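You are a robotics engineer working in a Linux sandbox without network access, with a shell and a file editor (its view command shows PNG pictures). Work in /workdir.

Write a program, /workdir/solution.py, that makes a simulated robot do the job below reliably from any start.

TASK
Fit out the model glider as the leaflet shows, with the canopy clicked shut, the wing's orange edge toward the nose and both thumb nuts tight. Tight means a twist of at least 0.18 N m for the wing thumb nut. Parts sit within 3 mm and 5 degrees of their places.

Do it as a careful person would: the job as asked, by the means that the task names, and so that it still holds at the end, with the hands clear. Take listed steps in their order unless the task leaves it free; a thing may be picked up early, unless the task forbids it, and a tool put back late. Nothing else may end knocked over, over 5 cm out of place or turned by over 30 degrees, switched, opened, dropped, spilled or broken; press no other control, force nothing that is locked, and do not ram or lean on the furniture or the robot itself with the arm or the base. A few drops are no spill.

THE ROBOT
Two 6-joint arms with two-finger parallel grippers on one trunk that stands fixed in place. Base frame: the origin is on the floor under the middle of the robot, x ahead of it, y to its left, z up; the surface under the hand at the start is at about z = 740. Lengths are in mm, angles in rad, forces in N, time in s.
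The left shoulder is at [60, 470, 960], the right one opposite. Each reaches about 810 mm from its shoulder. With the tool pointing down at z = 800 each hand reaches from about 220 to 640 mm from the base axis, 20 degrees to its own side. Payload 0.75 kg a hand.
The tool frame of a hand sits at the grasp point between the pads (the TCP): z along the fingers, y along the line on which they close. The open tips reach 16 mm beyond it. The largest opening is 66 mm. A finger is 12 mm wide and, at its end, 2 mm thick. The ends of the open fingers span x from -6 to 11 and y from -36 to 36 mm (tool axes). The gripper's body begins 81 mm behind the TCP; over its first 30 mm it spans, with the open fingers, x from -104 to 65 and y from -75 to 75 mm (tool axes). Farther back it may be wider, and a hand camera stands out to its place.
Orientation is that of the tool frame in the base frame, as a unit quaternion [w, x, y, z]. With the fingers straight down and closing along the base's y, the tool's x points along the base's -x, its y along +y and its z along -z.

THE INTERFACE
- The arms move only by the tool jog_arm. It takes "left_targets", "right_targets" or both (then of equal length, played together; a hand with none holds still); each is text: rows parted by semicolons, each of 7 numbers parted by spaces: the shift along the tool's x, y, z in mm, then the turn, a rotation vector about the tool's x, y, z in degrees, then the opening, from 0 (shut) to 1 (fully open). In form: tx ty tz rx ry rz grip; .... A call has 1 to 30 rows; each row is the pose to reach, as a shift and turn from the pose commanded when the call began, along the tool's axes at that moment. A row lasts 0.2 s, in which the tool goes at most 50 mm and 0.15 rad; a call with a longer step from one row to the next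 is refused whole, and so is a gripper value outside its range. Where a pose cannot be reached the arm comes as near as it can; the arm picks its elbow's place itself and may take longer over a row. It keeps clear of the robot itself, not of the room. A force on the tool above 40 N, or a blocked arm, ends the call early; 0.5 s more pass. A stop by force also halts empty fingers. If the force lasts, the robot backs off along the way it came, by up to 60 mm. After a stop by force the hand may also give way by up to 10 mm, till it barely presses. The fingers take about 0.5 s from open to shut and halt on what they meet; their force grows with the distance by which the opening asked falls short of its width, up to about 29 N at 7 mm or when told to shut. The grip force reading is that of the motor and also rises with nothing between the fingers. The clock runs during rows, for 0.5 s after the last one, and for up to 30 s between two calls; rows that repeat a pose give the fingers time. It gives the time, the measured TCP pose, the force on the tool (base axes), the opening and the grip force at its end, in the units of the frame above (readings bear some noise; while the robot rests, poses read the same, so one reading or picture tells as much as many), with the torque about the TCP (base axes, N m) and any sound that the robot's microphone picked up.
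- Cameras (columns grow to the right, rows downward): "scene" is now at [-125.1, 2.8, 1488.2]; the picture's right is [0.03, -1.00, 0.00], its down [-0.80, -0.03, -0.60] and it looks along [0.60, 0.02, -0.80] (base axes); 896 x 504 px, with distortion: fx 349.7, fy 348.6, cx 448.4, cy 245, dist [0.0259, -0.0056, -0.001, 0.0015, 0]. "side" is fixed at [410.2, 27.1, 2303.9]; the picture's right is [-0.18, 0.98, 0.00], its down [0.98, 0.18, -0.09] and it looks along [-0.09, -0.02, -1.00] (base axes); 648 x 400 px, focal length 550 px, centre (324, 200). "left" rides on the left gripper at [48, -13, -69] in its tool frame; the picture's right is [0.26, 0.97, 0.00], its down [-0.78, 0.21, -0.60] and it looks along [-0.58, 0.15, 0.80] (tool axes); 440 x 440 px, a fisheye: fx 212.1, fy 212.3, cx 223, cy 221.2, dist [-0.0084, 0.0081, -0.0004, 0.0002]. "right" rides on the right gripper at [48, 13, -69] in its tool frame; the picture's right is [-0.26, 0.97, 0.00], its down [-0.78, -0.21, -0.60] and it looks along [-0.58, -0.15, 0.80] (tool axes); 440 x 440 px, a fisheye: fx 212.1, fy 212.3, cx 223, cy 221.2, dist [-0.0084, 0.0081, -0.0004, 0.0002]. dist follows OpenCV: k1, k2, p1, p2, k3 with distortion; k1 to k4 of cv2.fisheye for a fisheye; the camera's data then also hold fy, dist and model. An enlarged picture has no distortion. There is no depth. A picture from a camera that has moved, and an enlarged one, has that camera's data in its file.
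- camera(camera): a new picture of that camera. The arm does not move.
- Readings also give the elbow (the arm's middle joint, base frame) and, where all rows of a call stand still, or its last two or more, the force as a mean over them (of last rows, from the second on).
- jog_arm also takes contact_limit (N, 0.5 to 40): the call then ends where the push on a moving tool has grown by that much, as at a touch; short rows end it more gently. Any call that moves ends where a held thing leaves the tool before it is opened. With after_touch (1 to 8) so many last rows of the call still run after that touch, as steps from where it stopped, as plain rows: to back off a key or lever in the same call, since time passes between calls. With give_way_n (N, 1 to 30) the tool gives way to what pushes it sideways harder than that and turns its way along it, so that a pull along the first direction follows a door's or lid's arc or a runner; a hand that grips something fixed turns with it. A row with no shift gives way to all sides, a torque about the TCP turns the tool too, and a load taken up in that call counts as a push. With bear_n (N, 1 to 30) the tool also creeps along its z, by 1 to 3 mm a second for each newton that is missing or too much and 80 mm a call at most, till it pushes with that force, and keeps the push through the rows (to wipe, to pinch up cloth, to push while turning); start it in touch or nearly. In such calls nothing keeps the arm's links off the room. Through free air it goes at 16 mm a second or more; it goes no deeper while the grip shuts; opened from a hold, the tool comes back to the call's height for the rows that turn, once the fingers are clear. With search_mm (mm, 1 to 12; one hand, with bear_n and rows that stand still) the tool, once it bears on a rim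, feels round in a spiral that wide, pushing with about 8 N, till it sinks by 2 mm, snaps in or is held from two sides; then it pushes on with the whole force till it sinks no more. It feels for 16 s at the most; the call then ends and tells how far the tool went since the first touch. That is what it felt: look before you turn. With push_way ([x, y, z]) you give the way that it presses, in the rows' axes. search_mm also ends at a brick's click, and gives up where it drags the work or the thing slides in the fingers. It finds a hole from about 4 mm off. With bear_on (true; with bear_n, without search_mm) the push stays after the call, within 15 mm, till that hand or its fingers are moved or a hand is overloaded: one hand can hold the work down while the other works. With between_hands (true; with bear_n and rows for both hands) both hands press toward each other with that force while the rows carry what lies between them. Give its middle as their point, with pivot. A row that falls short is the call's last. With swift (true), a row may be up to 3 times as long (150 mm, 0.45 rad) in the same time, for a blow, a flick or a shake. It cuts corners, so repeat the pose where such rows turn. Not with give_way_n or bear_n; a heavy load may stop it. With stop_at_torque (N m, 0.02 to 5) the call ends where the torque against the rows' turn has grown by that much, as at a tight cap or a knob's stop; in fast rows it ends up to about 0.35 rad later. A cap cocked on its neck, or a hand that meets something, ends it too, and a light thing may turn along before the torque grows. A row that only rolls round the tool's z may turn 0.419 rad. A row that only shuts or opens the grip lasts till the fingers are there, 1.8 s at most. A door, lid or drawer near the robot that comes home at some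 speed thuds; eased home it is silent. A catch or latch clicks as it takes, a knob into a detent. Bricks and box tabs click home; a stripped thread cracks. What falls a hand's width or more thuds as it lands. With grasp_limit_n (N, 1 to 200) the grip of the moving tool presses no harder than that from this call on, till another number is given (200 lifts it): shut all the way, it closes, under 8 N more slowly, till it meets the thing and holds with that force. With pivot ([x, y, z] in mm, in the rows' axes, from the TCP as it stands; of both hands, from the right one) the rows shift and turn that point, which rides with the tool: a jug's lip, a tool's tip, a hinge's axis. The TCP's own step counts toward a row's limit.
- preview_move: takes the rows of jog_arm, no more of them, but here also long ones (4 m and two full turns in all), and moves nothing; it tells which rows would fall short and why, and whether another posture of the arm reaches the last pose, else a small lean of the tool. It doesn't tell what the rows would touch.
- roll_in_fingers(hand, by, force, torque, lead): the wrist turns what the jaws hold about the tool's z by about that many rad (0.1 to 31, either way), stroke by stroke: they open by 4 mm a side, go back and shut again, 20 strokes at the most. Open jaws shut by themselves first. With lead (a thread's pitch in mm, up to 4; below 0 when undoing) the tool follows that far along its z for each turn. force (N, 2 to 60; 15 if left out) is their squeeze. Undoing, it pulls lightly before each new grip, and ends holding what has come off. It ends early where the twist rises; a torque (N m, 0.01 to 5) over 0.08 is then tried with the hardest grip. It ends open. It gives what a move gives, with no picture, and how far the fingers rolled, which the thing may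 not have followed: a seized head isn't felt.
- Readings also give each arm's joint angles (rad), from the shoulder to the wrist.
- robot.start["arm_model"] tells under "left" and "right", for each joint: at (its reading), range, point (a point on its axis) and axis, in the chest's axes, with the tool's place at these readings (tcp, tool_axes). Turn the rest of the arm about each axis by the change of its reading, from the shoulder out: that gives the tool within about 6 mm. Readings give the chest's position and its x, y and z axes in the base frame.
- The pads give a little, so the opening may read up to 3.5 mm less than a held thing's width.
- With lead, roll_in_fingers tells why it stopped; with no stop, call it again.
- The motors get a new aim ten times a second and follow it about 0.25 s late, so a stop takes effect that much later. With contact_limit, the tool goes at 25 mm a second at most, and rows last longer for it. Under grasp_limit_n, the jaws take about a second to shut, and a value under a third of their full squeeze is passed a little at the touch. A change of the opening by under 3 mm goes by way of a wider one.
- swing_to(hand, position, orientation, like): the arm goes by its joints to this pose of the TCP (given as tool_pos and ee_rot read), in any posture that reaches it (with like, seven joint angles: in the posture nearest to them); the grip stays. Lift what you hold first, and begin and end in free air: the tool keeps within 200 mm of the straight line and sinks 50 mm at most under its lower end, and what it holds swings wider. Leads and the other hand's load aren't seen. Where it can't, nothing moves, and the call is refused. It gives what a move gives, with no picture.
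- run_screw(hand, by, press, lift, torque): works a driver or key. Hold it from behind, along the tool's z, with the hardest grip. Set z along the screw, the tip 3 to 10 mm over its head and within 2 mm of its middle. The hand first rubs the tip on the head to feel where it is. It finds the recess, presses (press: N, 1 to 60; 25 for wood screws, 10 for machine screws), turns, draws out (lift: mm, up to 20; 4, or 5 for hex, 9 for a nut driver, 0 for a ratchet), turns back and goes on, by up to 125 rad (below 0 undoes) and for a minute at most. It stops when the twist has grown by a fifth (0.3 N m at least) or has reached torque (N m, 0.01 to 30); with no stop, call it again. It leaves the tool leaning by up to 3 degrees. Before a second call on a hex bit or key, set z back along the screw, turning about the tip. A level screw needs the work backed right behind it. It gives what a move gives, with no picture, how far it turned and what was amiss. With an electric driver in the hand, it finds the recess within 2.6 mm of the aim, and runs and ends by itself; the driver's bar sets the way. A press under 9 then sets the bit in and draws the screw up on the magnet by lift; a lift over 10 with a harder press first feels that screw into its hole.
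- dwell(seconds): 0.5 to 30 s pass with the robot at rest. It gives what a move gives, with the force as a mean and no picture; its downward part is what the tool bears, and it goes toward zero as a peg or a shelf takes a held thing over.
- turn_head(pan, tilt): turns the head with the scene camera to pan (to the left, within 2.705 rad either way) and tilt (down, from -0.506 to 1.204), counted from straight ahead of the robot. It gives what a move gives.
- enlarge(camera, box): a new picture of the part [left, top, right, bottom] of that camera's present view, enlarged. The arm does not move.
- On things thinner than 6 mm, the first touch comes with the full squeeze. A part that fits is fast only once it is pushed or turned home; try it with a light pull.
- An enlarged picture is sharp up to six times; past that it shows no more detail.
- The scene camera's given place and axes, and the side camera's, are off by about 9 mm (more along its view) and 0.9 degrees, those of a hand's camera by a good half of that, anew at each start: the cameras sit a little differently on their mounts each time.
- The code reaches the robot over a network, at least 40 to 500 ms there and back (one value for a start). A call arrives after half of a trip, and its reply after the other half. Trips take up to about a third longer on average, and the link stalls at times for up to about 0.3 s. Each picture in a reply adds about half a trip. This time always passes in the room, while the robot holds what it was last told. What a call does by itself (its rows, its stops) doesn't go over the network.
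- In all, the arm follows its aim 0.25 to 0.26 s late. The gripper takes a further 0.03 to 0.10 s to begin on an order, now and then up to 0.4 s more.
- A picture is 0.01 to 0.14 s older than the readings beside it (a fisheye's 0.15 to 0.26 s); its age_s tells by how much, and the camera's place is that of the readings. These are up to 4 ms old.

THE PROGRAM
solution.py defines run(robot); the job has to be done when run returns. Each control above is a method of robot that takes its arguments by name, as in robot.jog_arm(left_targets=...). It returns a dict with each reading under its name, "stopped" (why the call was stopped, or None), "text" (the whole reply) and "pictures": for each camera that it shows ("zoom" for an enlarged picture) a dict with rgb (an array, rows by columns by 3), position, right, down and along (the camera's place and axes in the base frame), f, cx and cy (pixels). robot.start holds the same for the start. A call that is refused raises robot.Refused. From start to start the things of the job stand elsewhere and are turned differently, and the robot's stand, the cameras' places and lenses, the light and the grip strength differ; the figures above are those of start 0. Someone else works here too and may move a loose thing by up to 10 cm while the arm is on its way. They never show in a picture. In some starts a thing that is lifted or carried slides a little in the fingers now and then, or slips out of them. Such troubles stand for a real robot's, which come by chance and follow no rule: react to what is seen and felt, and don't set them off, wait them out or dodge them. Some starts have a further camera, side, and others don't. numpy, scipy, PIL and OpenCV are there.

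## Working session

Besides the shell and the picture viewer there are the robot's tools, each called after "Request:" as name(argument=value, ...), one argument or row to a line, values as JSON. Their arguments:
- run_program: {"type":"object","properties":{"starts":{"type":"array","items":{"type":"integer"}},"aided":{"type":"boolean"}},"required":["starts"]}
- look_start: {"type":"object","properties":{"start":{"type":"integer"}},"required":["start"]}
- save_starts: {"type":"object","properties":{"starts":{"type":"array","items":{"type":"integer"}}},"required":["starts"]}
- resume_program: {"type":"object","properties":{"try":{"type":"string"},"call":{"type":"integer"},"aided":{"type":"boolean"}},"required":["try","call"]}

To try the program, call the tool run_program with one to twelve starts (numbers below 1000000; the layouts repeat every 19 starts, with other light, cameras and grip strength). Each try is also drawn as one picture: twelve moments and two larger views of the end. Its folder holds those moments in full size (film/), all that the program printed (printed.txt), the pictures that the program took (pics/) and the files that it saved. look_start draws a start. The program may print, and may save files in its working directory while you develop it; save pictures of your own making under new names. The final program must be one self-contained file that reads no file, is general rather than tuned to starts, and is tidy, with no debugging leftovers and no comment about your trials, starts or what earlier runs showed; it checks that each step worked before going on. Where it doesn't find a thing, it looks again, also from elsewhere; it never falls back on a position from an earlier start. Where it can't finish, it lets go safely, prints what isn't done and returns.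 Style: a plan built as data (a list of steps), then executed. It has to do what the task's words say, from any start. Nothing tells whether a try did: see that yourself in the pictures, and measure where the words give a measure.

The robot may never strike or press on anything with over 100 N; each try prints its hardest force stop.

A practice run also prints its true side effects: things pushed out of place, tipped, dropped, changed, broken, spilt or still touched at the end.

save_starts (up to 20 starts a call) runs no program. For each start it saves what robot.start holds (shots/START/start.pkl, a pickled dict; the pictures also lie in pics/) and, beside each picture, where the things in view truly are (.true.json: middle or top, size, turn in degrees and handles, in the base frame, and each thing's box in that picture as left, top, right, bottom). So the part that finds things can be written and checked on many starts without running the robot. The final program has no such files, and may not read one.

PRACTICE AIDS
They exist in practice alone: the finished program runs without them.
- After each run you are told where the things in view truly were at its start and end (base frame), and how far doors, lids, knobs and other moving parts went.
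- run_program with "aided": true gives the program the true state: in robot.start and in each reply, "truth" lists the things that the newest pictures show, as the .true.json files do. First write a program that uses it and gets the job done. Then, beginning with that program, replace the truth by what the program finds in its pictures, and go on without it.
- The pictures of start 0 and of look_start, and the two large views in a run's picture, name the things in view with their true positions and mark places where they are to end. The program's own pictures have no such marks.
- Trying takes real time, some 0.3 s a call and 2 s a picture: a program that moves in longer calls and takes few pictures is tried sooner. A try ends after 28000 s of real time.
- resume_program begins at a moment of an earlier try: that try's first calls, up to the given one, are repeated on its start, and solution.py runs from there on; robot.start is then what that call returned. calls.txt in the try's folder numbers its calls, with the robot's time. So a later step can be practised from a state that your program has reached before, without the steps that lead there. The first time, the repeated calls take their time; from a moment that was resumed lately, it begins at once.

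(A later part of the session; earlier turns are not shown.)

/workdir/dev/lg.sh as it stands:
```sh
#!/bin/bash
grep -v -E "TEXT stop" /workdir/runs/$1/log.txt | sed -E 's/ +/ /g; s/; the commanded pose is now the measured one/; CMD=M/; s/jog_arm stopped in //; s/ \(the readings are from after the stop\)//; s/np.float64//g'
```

Request:
run_program(
  starts=[77,81,85,90,92,76,80,82,83,86,88,91],
)

```text
start 77: the program ran to its end; ended at 1588 s after 971 calls; force stops 0; side effects: none; picture: runs/019_start77/film.png
truly, at the start (base frame, mm): glider fuselage middle [505.0, -87.0, 801.0], turned -90.0 degrees; nose ballast middle [658.0, 332.0, 753.0], turned -57.0 degrees; model battery middle [363.0, 319.0, 764.0], turned -3.0 degrees; flight logger middle [491.0, 239.0, 764.0], turned 102.0 degrees; glider wing middle [395.0, -95.0, 766.0], turned 0.0 degrees; wingtip sensor middle [378.0, -323.0, 770.0], turned -61.0 degrees; wingtip sensor middle [597.0, -292.0, 770.0], turned -89.0 degrees; tailplane middle [535.0, -365.0, 766.0], turned -90.0 degrees; tail fin middle [570.0, -468.0, 789.0], turned -90.0 degrees; glider nose middle [585.0, 253.0, 786.0], turned 89.0 degrees; canopy middle [517.0, 369.0, 764.0], turned 77.0 degrees; wing thumb nut middle [653.0, -359.0, 747.0], turned -157.0 degrees; wing thumb nut middle [342.0, -378.0, 747.0], turned 54.0 degrees; glider kit board middle [495.0, -95.0, 771.0], turned -90.0 degrees
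truly, at the end (base frame, mm): glider fuselage middle [512.0, -95.0, 801.0], turned -92.0 degrees; nose ballast middle [516.0, 30.0, 839.0], turned -106.0 degrees; model battery middle [515.0, -6.0, 839.0], turned 88.0 degrees; flight logger middle [514.0, -44.0, 839.0], turned -92.0 degrees; glider wing middle [511.0, -108.0, 831.0], turned -92.0 degrees; wingtip sensor middle [360.0, -94.0, 846.0], turned -34.0 degrees; wingtip sensor middle [663.0, -105.0, 846.0], turned -91.0 degrees; tailplane middle [506.0, -255.0, 831.0], turned -92.0 degrees; tail fin middle [506.0, -259.0, 872.0], turned -92.0 degrees; glider nose middle [518.0, 95.0, 809.0], turned 178.0 degrees; canopy middle [515.0, -8.0, 843.0], turned -92.0 degrees; wing thumb nut middle [481.0, -107.0, 843.0], turned -155.0 degrees; wing thumb nut middle [541.0, -109.0, 843.0], turned -38.0 degrees
Couldn't put the wing on its studs: the wing slipped out of the fingers.
The glider is fitted out.

start 81: the program ran to its end; ended at 2229 s after 1134 calls; force stops 0; side effects: none; picture: runs/019_start81/film.png
truly, at the start (base frame, mm): glider fuselage middle [505.0, -37.0, 801.0], turned -90.0 degrees; nose ballast middle [473.0, 383.0, 764.0], turned 12.0 degrees; model battery middle [594.0, 400.0, 759.0], turned 130.0 degrees; flight logger middle [412.0, 309.0, 764.0], turned -112.0 degrees; glider wing middle [395.0, -45.0, 766.0], turned 0.0 degrees; wingtip sensor middle [363.0, -288.0, 770.0], turned 145.0 degrees; wingtip sensor middle [657.0, -373.0, 758.0], turned 156.0 degrees; tailplane middle [535.0, -315.0, 766.0], turned -90.0 degrees; tail fin middle [570.0, -418.0, 789.0], turned -90.0 degrees; glider nose middle [585.0, 303.0, 785.0], turned 88.0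 degrees; canopy middle [490.0, 275.0, 768.0], turned -90.0 degrees; wing thumb nut middle [437.0, -503.0, 747.0], turned -138.0 degrees; wing thumb nut middle [622.0, -190.0, 759.0], turned -106.0 degrees; glider kit board middle [495.0, -45.0, 771.0], turned -90.0 degrees
truly, at the end (base frame, mm): glider fuselage middle [503.0, -46.0, 801.0], turned -90.0 degrees; nose ballast middle [503.0, 78.0, 839.0], turned 84.0 degrees; model battery middle [503.0, 42.0, 839.0], turned 90.0 degrees; flight logger middle [503.0, 4.0, 839.0], turned 90.0 degrees; glider wing middle [502.0, -59.0, 831.0], turned -90.0 degrees; wingtip sensor middle [654.0, -51.0, 846.0], turned -91.0 degrees; wingtip sensor middle [351.0, -51.0, 846.0], turned 151.0 degrees; tailplane middle [503.0, -207.0, 831.0], turned -90.0 degrees; tail fin middle [503.0, -210.0, 872.0], turned -90.0 degrees; glider nose middle [503.0, 144.0, 809.0], turned 180.0 degrees; canopy middle [503.0, 41.0, 843.0], turned -90.0 degrees; wing thumb nut middle [533.0, -59.0, 843.0], turned 89.0 degrees; wing thumb nut middle [473.0, -59.0, 843.0], turned -143.0 degrees; test rod middle [670.0, -710.0, 930.0], turned 95.0 degrees
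Couldn't put the ballast in its pocket: the left hand was stopped on its way.
Couldn't put the logger in its pocket: can't get hold of the logger.
The glider is fitted out.

start 85: the program ran to its end; ended at 2102 s after 1226 calls; force stops 0; side effects: none; picture: runs/019_start85/film.png
truly, at the start (base frame, mm): glider fuselage middle [505.0, 63.0, 801.0], turned -90.0 degrees; nose ballast middle [414.0, 514.0, 752.0], turned 165.0 degrees; model battery middle [467.0, 408.0, 764.0], turned 61.0 degrees; flight logger middle [371.0, 390.0, 764.0], turned 107.0 degrees; glider wing middle [395.0, 55.0, 766.0], turned 0.0 degrees; wingtip sensor middle [418.0, -219.0, 770.0], turned 58.0 degrees; wingtip sensor middle [388.0, -173.0, 770.0], turned 120.0 degrees; tailplane middle [535.0, -215.0, 766.0], turned -90.0 degrees; tail fin middle [570.0, -318.0, 789.0], turned -90.0 degrees; glider nose middle [585.0, 403.0, 786.0], turned 89.0 degrees; canopy middle [506.0, 518.0, 764.0], turned -130.0 degrees; wing thumb nut middle [527.0, -357.0, 759.0], turned -164.0 degrees; wing thumb nut middle [359.0, -418.0, 747.0], turned -114.0 degrees; glider kit board middle [495.0, 55.0, 771.0], turned -90.0 degrees
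truly, at the end (base frame, mm): glider fuselage middle [483.0, -41.0, 801.0], turned -113.0 degrees; nose ballast middle [532.0, 73.0, 839.0], turned 67.0 degrees; model battery middle [517.0, 40.0, 839.0], turned 67.0 degrees; flight logger middle [502.0, 5.0, 839.0], turned -113.0 degrees; glider wing middle [478.0, -53.0, 831.0], turned -112.0 degrees; wingtip sensor middle [340.0, 11.0, 846.0], turned 68.0 degrees; wingtip sensor middle [623.0, -102.0, 846.0], turned 68.0 degrees; tailplane middle [420.0, -189.0, 831.0], turned -113.0 degrees; tail fin middle [418.0, -192.0, 872.0], turned -113.0 degrees; glider nose middle [557.0, 133.0, 809.0], turned 157.0 degrees; canopy middle [517.0, 39.0, 843.0], turned 67.0 degrees; wing thumb nut middle [450.0, -41.0, 843.0], turned 95.0 degrees; wing thumb nut middle [505.0, -65.0, 843.0], turned -42.0 degrees; test rod middle [670.0, -610.0, 930.0], turned 95.0 degrees; test rod middle [670.0, -670.0, 930.0], turned 96.0 degrees; test rod middle [670.0, -730.0, 930.0], turned 87.0 degrees
Couldn't click the canopy shut: the canopy isn't in its place.
Couldn't bring the far wing within reach: no hand can slide the glider.
Couldn't bring the far wing within reach: no hand can slide the glider.
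Couldn't bring the far wing within reach: no hand can slide the glider.
Couldn't put the glider back where it stood: no hand can slide the glider.
Couldn't put the glider back where it stood: no hand can slide the glider.
Couldn't put the glider back where it stood: no hand can slide the glider.
Not done: put the glider back where it stood; see that the nose has stayed in place; see that the canopy has stayed in place; see that the fin has stayed in place; see that the sensor has stayed in place; see that the sensor has stayed in place.

start 90: the program ran to its end; ended at 1008 s after 591 calls; force stops 0; side effects: none; picture: runs/019_start90/film.png
truly, at the start (base frame, mm): glider fuselage middle [505.0, 13.0, 801.0], turned -90.0 degrees; nose ballast middle [363.0, 419.0, 764.0], turned -176.0 degrees; model battery middle [477.0, 349.0, 764.0], turned -175.0 degrees; flight logger middle [531.0, 323.0, 764.0], turned -92.0 degrees; glider wing middle [395.0, 5.0, 766.0], turned 0.0 degrees; wingtip sensor middle [665.0, -266.0, 758.0], turned 169.0 degrees; wingtip sensor middle [421.0, -462.0, 758.0], turned 77.0 degrees; tailplane middle [535.0, -265.0, 766.0], turned -90.0 degrees; tail fin middle [570.0, -368.0, 789.0], turned -90.0 degrees; glider nose middle [585.0, 353.0, 785.0], turned 89.0 degrees; canopy middle [554.0, 458.0, 765.0], turned -139.0 degrees; wing thumb nut middle [617.0, -387.0, 759.0], turned 112.0 degrees; wing thumb nut middle [348.0, -382.0, 750.0], turned 120.0 degrees; glider kit board middle [495.0, 5.0, 771.0], turned -90.0 degrees
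truly, at the end (base frame, mm): glider fuselage middle [491.0, 3.0, 801.0], turned -92.0 degrees; nose ballast middle [496.0, 127.0, 839.0], turned -92.0 degrees; model battery middle [495.0, 91.0, 839.0], turned -92.0 degrees; flight logger middle [494.0, 53.0, 839.0], turned 88.0 degrees; glider wing middle [491.0, -10.0, 831.0], turned -91.0 degrees; wingtip sensor middle [665.0, -266.0, 758.0], turned 169.0 degrees; wingtip sensor middle [421.0, -462.0, 758.0], turned 77.0 degrees; tailplane middle [486.0, -157.0, 831.0], turned -92.0 degrees; tail fin middle [485.0, -161.0, 872.0], turned -92.0 degrees; glider nose middle [499.0, 193.0, 809.0], turned 11.0 degrees; canopy middle [495.0, 90.0, 843.0], turned 88.0 degrees; wing thumb nut middle [521.0, -11.0, 843.0], turned 116.0 degrees; wing thumb nut middle [348.0, -383.0, 750.0], turned 120.0 degrees; test rod middle [670.0, -660.0, 930.0], turned 95.0 degrees; test rod middle [670.0, -720.0, 930.0], turned 96.0 degrees
Couldn't put the near thumb nut on: no hand can bring the nut to its place.
Couldn't put the near thumb nut on: no hand can bring the nut to its place.
Couldn't put the near thumb nut on: no hand can bring the nut to its place.
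Not done: put the near thumb nut on; tighten the near thumb nut; bring the wingtips within reach; put the far wingtip sensor in; put the near wingtip sensor in; put the glider back where it stood; see that the nose has stayed in place; see that the canopy has stayed in place; see that the fin has stayed in place; see that the sensor has stayed in place; see that the sensor has stayed in place.

start 92: the program ran to its end; ended at 1532 s after 811 calls; force stops 0; side effects: none; picture: runs/019_start92/film.png
truly, at the start (base frame, mm): glider fuselage middle [455.0, 63.0, 801.0], turned -90.0 degrees; nose ballast middle [374.0, 515.0, 752.0], turned 141.0 degrees; model battery middle [484.0, 520.0, 753.0], turned -170.0 degrees; flight logger middle [293.0, 488.0, 752.0], turned 11.0 degrees; glider wing middle [345.0, 55.0, 766.0], turned 0.0 degrees; wingtip sensor middle [576.0, -294.0, 770.0], turned -124.0 degrees; wingtip sensor middle [560.0, -338.0, 770.0], turned 45.0 degrees; tailplane middle [485.0, -215.0, 766.0], turned -90.0 degrees; tail fin middle [520.0, -318.0, 789.0], turned -90.0 degrees; glider nose middle [535.0, 403.0, 786.0], turned 88.0 degrees; canopy middle [440.0, 375.0, 768.0], turned -90.0 degrees; wing thumb nut middle [605.0, -340.0, 747.0], turned -146.0 degrees; wing thumb nut middle [295.0, -275.0, 747.0], turned 131.0 degrees; glider kit board middle [445.0, 55.0, 771.0], turned -90.0 degrees
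truly, at the end (base frame, mm): glider fuselage middle [450.0, 65.0, 801.0], turned -92.0 degrees; nose ballast middle [453.0, 189.0, 839.0], turned 88.0 degrees; model battery middle [452.0, 153.0, 839.0], turned 88.0 degrees; flight logger middle [452.0, 115.0, 839.0], turned 88.0 degrees; glider wing middle [449.0, 52.0, 831.0], turned -92.0 degrees; wingtip sensor middle [298.0, 65.0, 846.0], turned -152.0 degrees; wingtip sensor middle [601.0, 56.0, 846.0], turned 23.0 degrees; tailplane middle [445.0, -96.0, 831.0], turned -92.0 degrees; tail fin middle [445.0, -99.0, 872.0], turned -92.0 degrees; glider nose middle [456.0, 254.0, 809.0], turned 178.0 degrees; canopy middle [452.0, 151.0, 843.0], turned -92.0 degrees; wing thumb nut middle [479.0, 51.0, 843.0], turned -173.0 degrees; wing thumb nut middle [419.0, 53.0, 843.0], turned 115.0 degrees; test rod middle [620.0, -610.0, 930.0], turned 95.0 degrees; test rod middle [620.0, -670.0, 930.0], turned 96.0 degrees; test rod middle [620.0, -730.0, 930.0], turned 87.0 degrees
The glider is fitted out.

start 76: the program ran to its end; ended at 1328 s after 796 calls; force stops 0; side effects: none; picture: runs/019_start76/film.png
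truly, at the start (base frame, mm): glider fuselage middle [405.0, -37.0, 801.0], turned -90.0 degrees; nose ballast middle [270.0, 368.0, 764.0], turned -4.0 degrees; model battery middle [305.0, 275.0, 764.0], turned -90.0 degrees; flight logger middle [257.0, 415.0, 752.0], turned -2.0 degrees; glider wing middle [295.0, -45.0, 766.0], turned 0.0 degrees; wingtip sensor middle [537.0, -527.0, 748.0], turned -58.0 degrees; wingtip sensor middle [338.0, -345.0, 770.0], turned 101.0 degrees; tailplane middle [435.0, -315.0, 766.0], turned -90.0 degrees; tail fin middle [470.0, -418.0, 789.0], turned -90.0 degrees; glider nose middle [485.0, 303.0, 786.0], turned 89.0 degrees; canopy middle [372.0, 337.0, 768.0], turned 92.0 degrees; wing thumb nut middle [328.0, -530.0, 747.0], turned -116.0 degrees; wing thumb nut middle [561.0, -388.0, 747.0], turned 29.0 degrees; glider kit board middle [395.0, -45.0, 771.0], turned -90.0 degrees; glider leaflet middle [726.0, -30.0, 873.0], turned -92.0 degrees
truly, at the end (base frame, mm): glider fuselage middle [395.0, -45.0, 801.0], turned -91.0 degrees; nose ballast middle [399.0, 79.0, 839.0], turned -91.0 degrees; model battery middle [398.0, 43.0, 839.0], turned -92.0 degrees; flight logger middle [397.0, 5.0, 839.0], turned 89.0 degrees; glider wing middle [395.0, -58.0, 831.0], turned -91.0 degrees; wingtip sensor middle [244.0, -46.0, 846.0], turned -91.0 degrees; wingtip sensor middle [548.0, -54.0, 846.0], turned -92.0 degrees; tailplane middle [391.0, -205.0, 831.0], turned -91.0 degrees; tail fin middle [391.0, -208.0, 872.0], turned -91.0 degrees; glider nose middle [400.0, 145.0, 809.0], turned 178.0 degrees; canopy middle [397.0, 42.0, 843.0], turned 89.0 degrees; wing thumb nut middle [365.0, -57.0, 843.0],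 turned -74.0 degrees; wing thumb nut middle [425.0, -58.0, 843.0], turned -1.0 degrees; test rod middle [570.0, -710.0, 930.0], turned 95.0 degrees; test rod middle [570.0, -770.0, 930.0], turned 96.0 degrees; test rod middle [570.0, -830.0, 930.0], turned 87.0 degrees
The glider is fitted out.

start 80: the program ran to its end; ended at 1461 s after 829 calls; force stops 0; side effects: none; picture: runs/019_start80/film.png
truly, at the start (base frame, mm): glider fuselage middle [405.0, -37.0, 801.0], turned -90.0 degrees; nose ballast middle [293.0, 411.0, 753.0], turned -166.0 degrees; model battery middle [305.0, 275.0, 764.0], turned -90.0 degrees; flight logger middle [305.0, 200.0, 764.0], turned -90.0 degrees; glider wing middle [295.0, -45.0, 766.0], turned 0.0 degrees; wingtip sensor middle [352.0, -515.0, 758.0], turned -91.0 degrees; wingtip sensor middle [563.0, -328.0, 758.0], turned -85.0 degrees; tailplane middle [435.0, -315.0, 766.0], turned -90.0 degrees; tail fin middle [470.0, -418.0, 789.0], turned -90.0 degrees; glider nose middle [485.0, 303.0, 786.0], turned 89.0 degrees; canopy middle [389.0, 393.0, 767.0], turned 31.0 degrees; wing thumb nut middle [541.0, -292.0, 750.0], turned 99.0 degrees; wing thumb nut middle [358.0, -369.0, 759.0], turned -66.0 degrees; glider kit board middle [395.0, -45.0, 771.0], turned -90.0 degrees
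truly, at the end (base frame, mm): glider fuselage middle [395.0, -49.0, 801.0], turned -96.0 degrees; nose ballast middle [408.0, 74.0, 839.0], turned 84.0 degrees; flight logger middle [400.0, 1.0, 839.0], turned 84.0 degrees; glider wing middle [393.0, -62.0, 831.0], turned -96.0 degrees; wingtip sensor middle [243.0, -39.0, 846.0], turned -96.0 degrees; wingtip sensor middle [545.0, -69.0, 846.0], turned -95.0 degrees; tailplane middle [379.0, -209.0, 831.0], turned -96.0 degrees; tail fin middle [379.0, -212.0, 872.0], turned -96.0 degrees; glider nose middle [413.0, 139.0, 809.0], turned 174.0 degrees; canopy middle [403.0, 37.0, 843.0], turned 84.0 degrees; wing thumb nut middle [364.0, -59.0, 843.0], turned 78.0 degrees; wing thumb nut middle [423.0, -65.0, 843.0], turned -124.0 degrees; test rod middle [570.0, -710.0, 930.0], turned 95.0 degrees; test rod middle [570.0, -770.0, 930.0], turned 96.0 degrees; test rod middle [570.0, -830.0, 930.0], turned 87.0 degrees
The glider is fitted out.

start 82: the program ran to its end; ended at 1624 s after 897 calls; force stops 0; side effects: none; picture: runs/019_start82/film.png
truly, at the start (base frame, mm): glider fuselage middle [405.0, -37.0, 801.0], turned -90.0 degrees; nose ballast middle [425.0, 374.0, 764.0], turned -47.0 degrees; model battery middle [239.0, 304.0, 758.0], turned 27.0 degrees; flight logger middle [296.0, 417.0, 753.0], turned 171.0 degrees; glider wing middle [295.0, -45.0, 766.0], turned 0.0 degrees; wingtip sensor middle [469.0, -261.0, 770.0], turned 168.0 degrees; wingtip sensor middle [491.0, -498.0, 758.0], turned -151.0 degrees; tailplane middle [435.0, -315.0, 766.0], turned -90.0 degrees; tail fin middle [470.0, -418.0, 789.0], turned -90.0 degrees; glider nose middle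 [485.0, 303.0, 785.0], turned 88.0 degrees; canopy middle [353.0, 410.0, 765.0], turned -77.0 degrees; wing thumb nut middle [314.0, -523.0, 747.0], turned -30.0 degrees; wing thumb nut middle [572.0, -362.0, 747.0], turned -119.0 degrees; glider kit board middle [395.0, -45.0, 771.0], turned -90.0 degrees
truly, at the end (base frame, mm): glider fuselage middle [408.0, -44.0, 801.0], turned -92.0 degrees; nose ballast middle [412.0, 80.0, 839.0], turned -92.0 degrees; model battery middle [411.0, 44.0, 839.0], turned 88.0 degrees; flight logger middle [410.0, 6.0, 839.0], turned 88.0 degrees; glider wing middle [407.0, -57.0, 831.0], turned -91.0 degrees; wingtip sensor middle [559.0, -52.0, 846.0], turned 88.0 degrees; wingtip sensor middle [255.0, -45.0, 846.0], turned -149.0 degrees; tailplane middle [403.0, -205.0, 831.0], turned -92.0 degrees; tail fin middle [403.0, -208.0, 872.0], turned -92.0 degrees; glider nose middle [413.0, 145.0, 809.0], turned 178.0 degrees; canopy middle [411.0, 42.0, 843.0], turned 88.0 degrees; wing thumb nut middle [438.0, -58.0, 843.0], turned -159.0 degrees; wing thumb nut middle [378.0, -56.0, 843.0], turned -155.0 degrees; test rod middle [570.0, -710.0, 930.0], turned 95.0 degrees; test rod middle [570.0, -770.0, 930.0], turned 96.0 degrees; test rod middle [570.0, -830.0, 930.0], turned 87.0 degrees
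The glider is fitted out.

start 83: the program ran to its end; ended at 1713 s after 900 calls; force stops 0; side effects: none; picture: runs/019_start83/film.png
truly, at the start (base frame, mm): glider fuselage middle [405.0, -87.0, 801.0], turned -90.0 degrees; nose ballast middle [420.0, 330.0, 764.0], turned -144.0 degrees; model battery middle [286.0, 365.0, 753.0], turned -19.0 degrees; flight logger middle [478.0, 306.0, 764.0], turned 83.0 degrees; glider wing middle [295.0, -95.0, 766.0], turned 0.0 degrees; wingtip sensor middle [552.0, -417.0, 758.0], turned -43.0 degrees; wingtip sensor middle [463.0, -300.0, 770.0], turned -19.0 degrees; tailplane middle [435.0, -365.0, 766.0], turned -90.0 degrees; tail fin middle [470.0, -468.0, 789.0], turned -90.0 degrees; glider nose middle [485.0, 253.0, 785.0], turned 88.0 degrees; canopy middle [350.0, 331.0, 768.0], turned -81.0 degrees; wing thumb nut middle [507.0, -548.0, 747.0], turned -88.0 degrees; wing thumb nut middle [425.0, -496.0, 759.0], turned 113.0 degrees; glider kit board middle [395.0, -95.0, 771.0], turned -90.0 degrees; glider leaflet middle [713.0, -45.0, 873.0], turned -89.0 degrees
truly, at the end (base frame, mm): glider fuselage middle [404.0, -85.0, 801.0], turned -94.0 degrees; nose ballast middle [413.0, 39.0, 839.0], turned -94.0 degrees; model battery middle [411.0, 3.0, 839.0], turned -94.0 degrees; flight logger middle [408.0, -35.0, 839.0], turned 86.0 degrees; glider wing middle [404.0, -98.0, 831.0], turned -95.0 degrees; wingtip sensor middle [556.0, -102.0, 846.0], turned -34.0 degrees; wingtip sensor middle [253.0, -78.0, 846.0], turned -35.0 degrees; tailplane middle [392.0, -246.0, 831.0], turned -95.0 degrees; tail fin middle [391.0, -249.0, 872.0], turned -94.0 degrees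; glider nose middle [418.0, 104.0, 810.0], turned -4.0 degrees; canopy middle [410.0, 1.0, 843.0], turned 86.0 degrees; wing thumb nut middle [433.0, -101.0, 843.0], turned -114.0 degrees; wing thumb nut middle [373.0, -96.0, 843.0], turned 79.0 degrees; test rod middle [570.0, -760.0, 930.0], turned 95.0 degrees; test rod middle [570.0, -820.0, 930.0], turned 96.0 degrees
Couldn't see that the nose has stayed in place: the nose isn't in its place.
The glider is fitted out.

start 86: the program ran to its end; ended at 1370 s after 785 calls; force stops 0; side effects: none; picture: runs/019_start86/film.png
truly, at the start (base frame, mm): glider fuselage middle [391.0, 63.0, 801.0], turned -90.0 degrees; nose ballast middle [385.0, 462.0, 764.0], turned -7.0 degrees; model battery middle [284.0, 468.0, 764.0], turned -45.0 degrees; flight logger middle [416.0, 288.0, 764.0], turned -158.0 degrees; glider wing middle [281.0, 54.0, 766.0], turned 0.0 degrees; wingtip sensor middle [403.0, -413.0, 758.0], turned 97.0 degrees; wingtip sensor middle [471.0, -408.0, 758.0], turned -79.0 degrees; tailplane middle [423.0, -215.0, 766.0], turned -90.0 degrees; tail fin middle [459.0, -318.0, 789.0], turned -90.0 degrees; glider nose middle [468.0, 404.0, 785.0], turned 89.0 degrees; canopy middle [373.0, 375.0, 768.0], turned -90.0 degrees; wing thumb nut middle [325.0, -409.0, 747.0], turned -32.0 degrees; wing thumb nut middle [582.0, -258.0, 747.0], turned -37.0 degrees; glider kit board middle [381.0, 55.0, 771.0], turned -90.0 degrees; glider leaflet middle [724.0, 45.0, 873.0], turned -90.0 degrees
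truly, at the end (base frame, mm): glider fuselage middle [394.0, 63.0, 801.0], turned -90.0 degrees; nose ballast middle [395.0, 187.0, 839.0], turned -90.0 degrees; model battery middle [395.0, 151.0, 839.0], turned -90.0 degrees; flight logger middle [395.0, 113.0, 839.0], turned -90.0 degrees; glider wing middle [393.0, 51.0, 831.0], turned -90.0 degrees; wingtip sensor middle [241.0, 59.0, 846.0], turned 89.0 degrees; wingtip sensor middle [545.0, 58.0, 846.0], turned 90.0 degrees; tailplane middle [393.0, -98.0, 831.0], turned -90.0 degrees; tail fin middle [393.0, -100.0, 872.0], turned -90.0 degrees; glider nose middle [395.0, 253.0, 809.0], turned 0.0 degrees; canopy middle [395.0, 150.0, 843.0], turned -90.0 degrees; wing thumb nut middle [364.0, 51.0, 843.0], turned -66.0 degrees; wing thumb nut middle [424.0, 50.0, 843.0], turned -69.0 degrees; test rod middle [570.0, -610.0, 930.0], turned 95.0 degrees; test rod middle [570.0, -670.0, 930.0], turned 96.0 degrees; test rod middle [570.0, -730.0, 930.0], turned 87.0 degrees
The glider is fitted out.

start 88: the program ran to its end; ended at 1778 s after 860 calls; force stops 0; side effects: none; picture: runs/019_start88/film.png
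truly, at the start (base frame, mm): glider fuselage middle [355.0, -87.0, 801.0], turned -90.0 degrees; nose ballast middle [328.0, 377.0, 752.0], turned 135.0 degrees; model battery middle [193.0, 249.0, 758.0], turned 4.0 degrees; flight logger middle [255.0, 150.0, 764.0], turned -90.0 degrees; glider wing middle [245.0, -95.0, 766.0], turned 0.0 degrees; wingtip sensor middle [401.0, -301.0, 770.0], turned 159.0 degrees; wingtip sensor middle [437.0, -265.0, 770.0], turned -64.0 degrees; tailplane middle [385.0, -365.0, 766.0], turned -90.0 degrees; tail fin middle [420.0, -468.0, 789.0], turned -90.0 degrees; glider nose middle [435.0, 253.0, 786.0], turned 88.0 degrees; canopy middle [340.0, 225.0, 768.0], turned -90.0 degrees; wing thumb nut middle [244.0, -555.0, 747.0], turned -134.0 degrees; wing thumb nut middle [291.0, -557.0, 747.0], turned 101.0 degrees; glider kit board middle [345.0, -95.0, 771.0], turned -90.0 degrees
truly, at the end (base frame, mm): glider fuselage middle [357.0, -90.0, 801.0], turned -92.0 degrees; nose ballast middle [361.0, 34.0, 839.0], turned 88.0 degrees; model battery middle [359.0, -1.0, 839.0], turned 88.0 degrees; flight logger middle [358.0, -40.0, 839.0], turned 88.0 degrees; glider wing middle [356.0, -104.0, 831.0], turned -91.0 degrees; wingtip sensor middle [205.0, -92.0, 846.0], turned 149.0 degrees; wingtip sensor middle [509.0, -99.0, 846.0], turned -152.0 degrees; tailplane middle [352.0, -251.0, 831.0], turned -92.0 degrees; tail fin middle [352.0, -254.0, 872.0], turned -92.0 degrees; glider nose middle [363.0, 100.0, 809.0], turned -2.0 degrees; canopy middle [359.0, -4.0, 843.0], turned -92.0 degrees; wing thumb nut middle [326.0, -102.0, 843.0], turned -174.0 degrees; wing thumb nut middle [386.0, -104.0, 843.0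], turned 30.0 degrees; test rod middle [520.0, -760.0, 930.0], turned 95.0 degrees; test rod middle [520.0, -820.0, 930.0], turned 96.0 degrees
The glider is fitted out.

start 91: the program ran to its end; ended at 104 s after 63 calls; force stops 0; side effects: none; picture: runs/019_start91/film.png
truly, at the start (base frame, mm): glider fuselage middle [405.0, -37.0, 801.0], turned -90.0 degrees; nose ballast middle [276.0, 436.0, 752.0], turned 14.0 degrees; model battery middle [284.0, 298.0, 764.0], turned -161.0 degrees; flight logger middle [270.0, 403.0, 754.0], turned 157.0 degrees; glider wing middle [295.0, -45.0, 766.0], turned 0.0 degrees; wingtip sensor middle [311.0, -305.0, 770.0], turned 27.0 degrees; wingtip sensor middle [262.0, -253.0, 770.0], turned 136.0 degrees; tailplane middle [435.0, -315.0, 766.0], turned -90.0 degrees; tail fin middle [470.0, -418.0, 789.0], turned -90.0 degrees; glider nose middle [485.0, 303.0, 786.0], turned 89.0 degrees; canopy middle [398.0, 403.0, 764.0], turned 165.0 degrees; wing thumb nut middle [570.0, -236.0, 747.0], turned 176.0 degrees; wing thumb nut middle [247.0, -365.0, 752.0], turned 90.0 degrees; glider kit board middle [395.0, -45.0, 771.0], turned -90.0 degrees
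truly, at the end (base frame, mm): glider fuselage middle [405.0, -37.0, 801.0], turned -90.0 degrees; nose ballast middle [276.0, 436.0, 752.0], turned 14.0 degrees; model battery middle [284.0, 298.0, 764.0], turned -161.0 degrees; flight logger middle [270.0, 403.0, 754.0], turned 157.0 degrees; glider wing middle [295.0, -45.0, 766.0], turned 0.0 degrees; wingtip sensor middle [311.0, -305.0, 770.0], turned 27.0 degrees; wingtip sensor middle [262.0, -253.0, 770.0], turned 136.0 degrees; tailplane middle [435.0, -315.0, 766.0], turned -90.0 degrees; tail fin middle [470.0, -418.0, 789.0], turned -90.0 degrees; glider nose middle [485.0, 303.0, 786.0], turned 89.0 degrees; canopy middle [398.0, 403.0, 764.0], turned 165.0 degrees; wing thumb nut middle [570.0, -236.0, 747.0], turned 176.0 degrees; wing thumb nut middle [247.0, -365.0, 752.0], turned 90.0 degrees; test rod middle [570.0, -710.0, 930.0], turned 95.0 degrees; test rod middle [570.0, -770.0, 930.0], turned 96.0 degrees; test rod middle [570.0, -830.0, 930.0], turned 87.0 degrees
Couldn't put the ballast in its pocket: no hand can bring the ballast to its place.
Couldn't put the ballast in its pocket: no hand can bring the ballast to its place.
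Couldn't put the ballast in its pocket: no hand can bring the ballast to its place.
Not done: put the ballast in its pocket; put the battery in its pocket; put the logger in its pocket; click the canopy shut; push the nose onto its peg; see that the canopy is still shut; make room for tail and wing; put the tailplane on its pins; push the fin on; put the wing on its studs; bring the far wing within reach; put the far thumb nut on; tighten the far thumb nut; put the near thumb nut on; tighten the near thumb nut; bring the wingtips within reach; put the far wingtip sensor in; put the near wingtip sensor in; put the glider back where it stood; see that the nose has stayed in place; see that the canopy has stayed in place; see that the fin has stayed in place; see that the sensor has stayed in place; see that the sensor has stayed in place.
```

```bash
cd /workdir; dev/lg.sh 019_start91 | cut -c1-220 | head -90
```

```text
[0 0] ===== find the kit
[5 9] see l d [8.7 5.9 0.9 1.2 -2.3 -5.3] fus [-0.7 -0.6 -0.1] sup 0.5
[5 9] see l d [-3.4 -0.4 2.2 -0.3 -0.1 0.1] fus [-0.7 -0.2 0] sup 0.51
[10 17] see r d [9.3 16.8 1 0.9 -3.1 0.8] fus [-0.4 -0.1 0] sup 0.62
[10 17] see r d [1.1 0.4 0.2 0 0.1 0.1] fus [-0.4 0.3 0] sup None
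[10 17] ===== see where the parts lie
[13 22] see l d [0.2 0.8 -0.3 0.1 0 0.1] fus [-0.4 0.1 0] sup None
[14 22] recognise canopy [-14.9 467.2 -12] 0.65 [3.3 448 11.4] up[.23 .07 .97]
[15 22] recognise battery [-111.3 349.3 0] 0.74 [-111.8 342.6 12] up[.00 .00 1.00]
[16 22] recognise logger [-127.9 470.4 -12] 0.76 [-125.8 448.4 2] up[.00 1.00 -.00]
[16 22] recognise ballast [-115 512.4 -12] 0.73 [-119.7 480.8 0] up[.00 .00 1.00]
[19 35] see r d [0 0.1 0 0 0 0] fus [-0.5 0.5 0] sup 0.64
[20 35] recognise nut [188.8 -187.6 -12] 0.76 [175.6 -190.4 -4.5] up[-.00 -.00 1.00]
[21 35] recognise nut [-153.5 -326.5 -12] 0.59 [-148.3 -319.6 0.9] up[1.00 .00 -.00]
[22 35] recognise sensor [-82.9 -260.8 0] 0.51 [-84.2 -259.7 18] up[.00 -.00 1.00]
[24 43] see r d [0.5 0 0.2 -0.1 0 0] fus [-0.4 0.6 0] sup None
[26 45] see r d [0.1 -0.1 0.2 0 -0.1 0] fus [-0.4 0.6 0] sup None
[28 48] see r d [-0.2 0.1 -0.3 0 0.1 0] fus [-0.1 0.6 0.1] sup 0.69
[30 51] see r d [-0.2 -0.3 0.4 0 0 0] fus [0.1 0.7 0] sup 0.64
[32 54] see r d [-0.3 0.4 0 0.1 0.1 0] fus [-0.1 0.5 0] sup 0.63
[35 61] see l d [0.4 1.1 0.2 0 0.1 0] fus [-0.2 0 0.1] sup 0.56
[37 64] see l d [0 0.3 -0.8 0 0.2 0] fus [-0.1 -0.1 -0.1] sup 0.59
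[39 67] see l d [0.2 -0.5 0.3 0 0 -0.1] fus [-0.1 0 0] sup None
[41 70] see l d [-0.1 0 -0.3 0 0.1 0] fus [-0.1 0 0] sup None
[43 72] see l d [-0.2 -0.2 0.2 -0.1 0.1 0.1] fus [-0.3 -0.1 0] sup None
[43 72] FOUND ballast tilt 0 [-0.7 -0.2 0] tilt 0
[43 72] FOUND battery tilt 0 [-0.8 -0.4 0] tilt 0
[43 72] FOUND logger tilt 90 [-0.8 0.4 0] tilt 90
[43 72] FOUND sensor tilt 0 [-0.2 0.3 0] tilt 0
[43 72] FOUND sensor tilt 0 [48.8 -51.7 0] tilt 0
[43 72] FOUND canopy tilt 14 [0.3 0 -0.6] tilt 14
[43 72] FOUND nut tilt 0 [0.6 0.6 0.5] tilt 0
[43 72] FOUND nut tilt 90 [-0.3 0.4 0.9] tilt 90
[43 72] ===== put the ballast in its pocket
[43 72] plan_route ballast None
[43 72] TROUBLE Trouble('no hand can bring the ballast to its place')
[45 77] grip 66.0 66.0 [-24.9 397.3 160.1]
[47 79] grip 66.0 66.0 [-51.8 -423.4 296.3]
[50 84] see r d [-0.2 0 0.2 0 0.1 -0.1] fus [0.2 0.6 -0.1] sup 0.55
[50 84] plan_route ballast None
[50 84] TROUBLE Trouble('no hand can bring the ballast to its place')
[52 88] grip 66.0 66.0 [-47.2 516.7 289.5]
[54 91] grip 66.0 66.0 [8.2 -8.4 210.1]
[56 92] see r d [0 0 0.2 0 0 0] fus [0.2 0.8 -0.1] sup 0.54
[56 92] plan_route ballast None
[56 92] TROUBLE Trouble('no hand can bring the ballast to its place')
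[58 96] grip 66.0 66.0 [-47.7 515.4 292]
[60 98] grip 66.0 66.0 [12.8 -7.2 222.3]
[62 100] see r d [0.1 -0.1 0.2 0 0 0] fus [0.2 0.6 -0.1] sup 0.55
[63 103] wall 195.67 132.09 29.2
```

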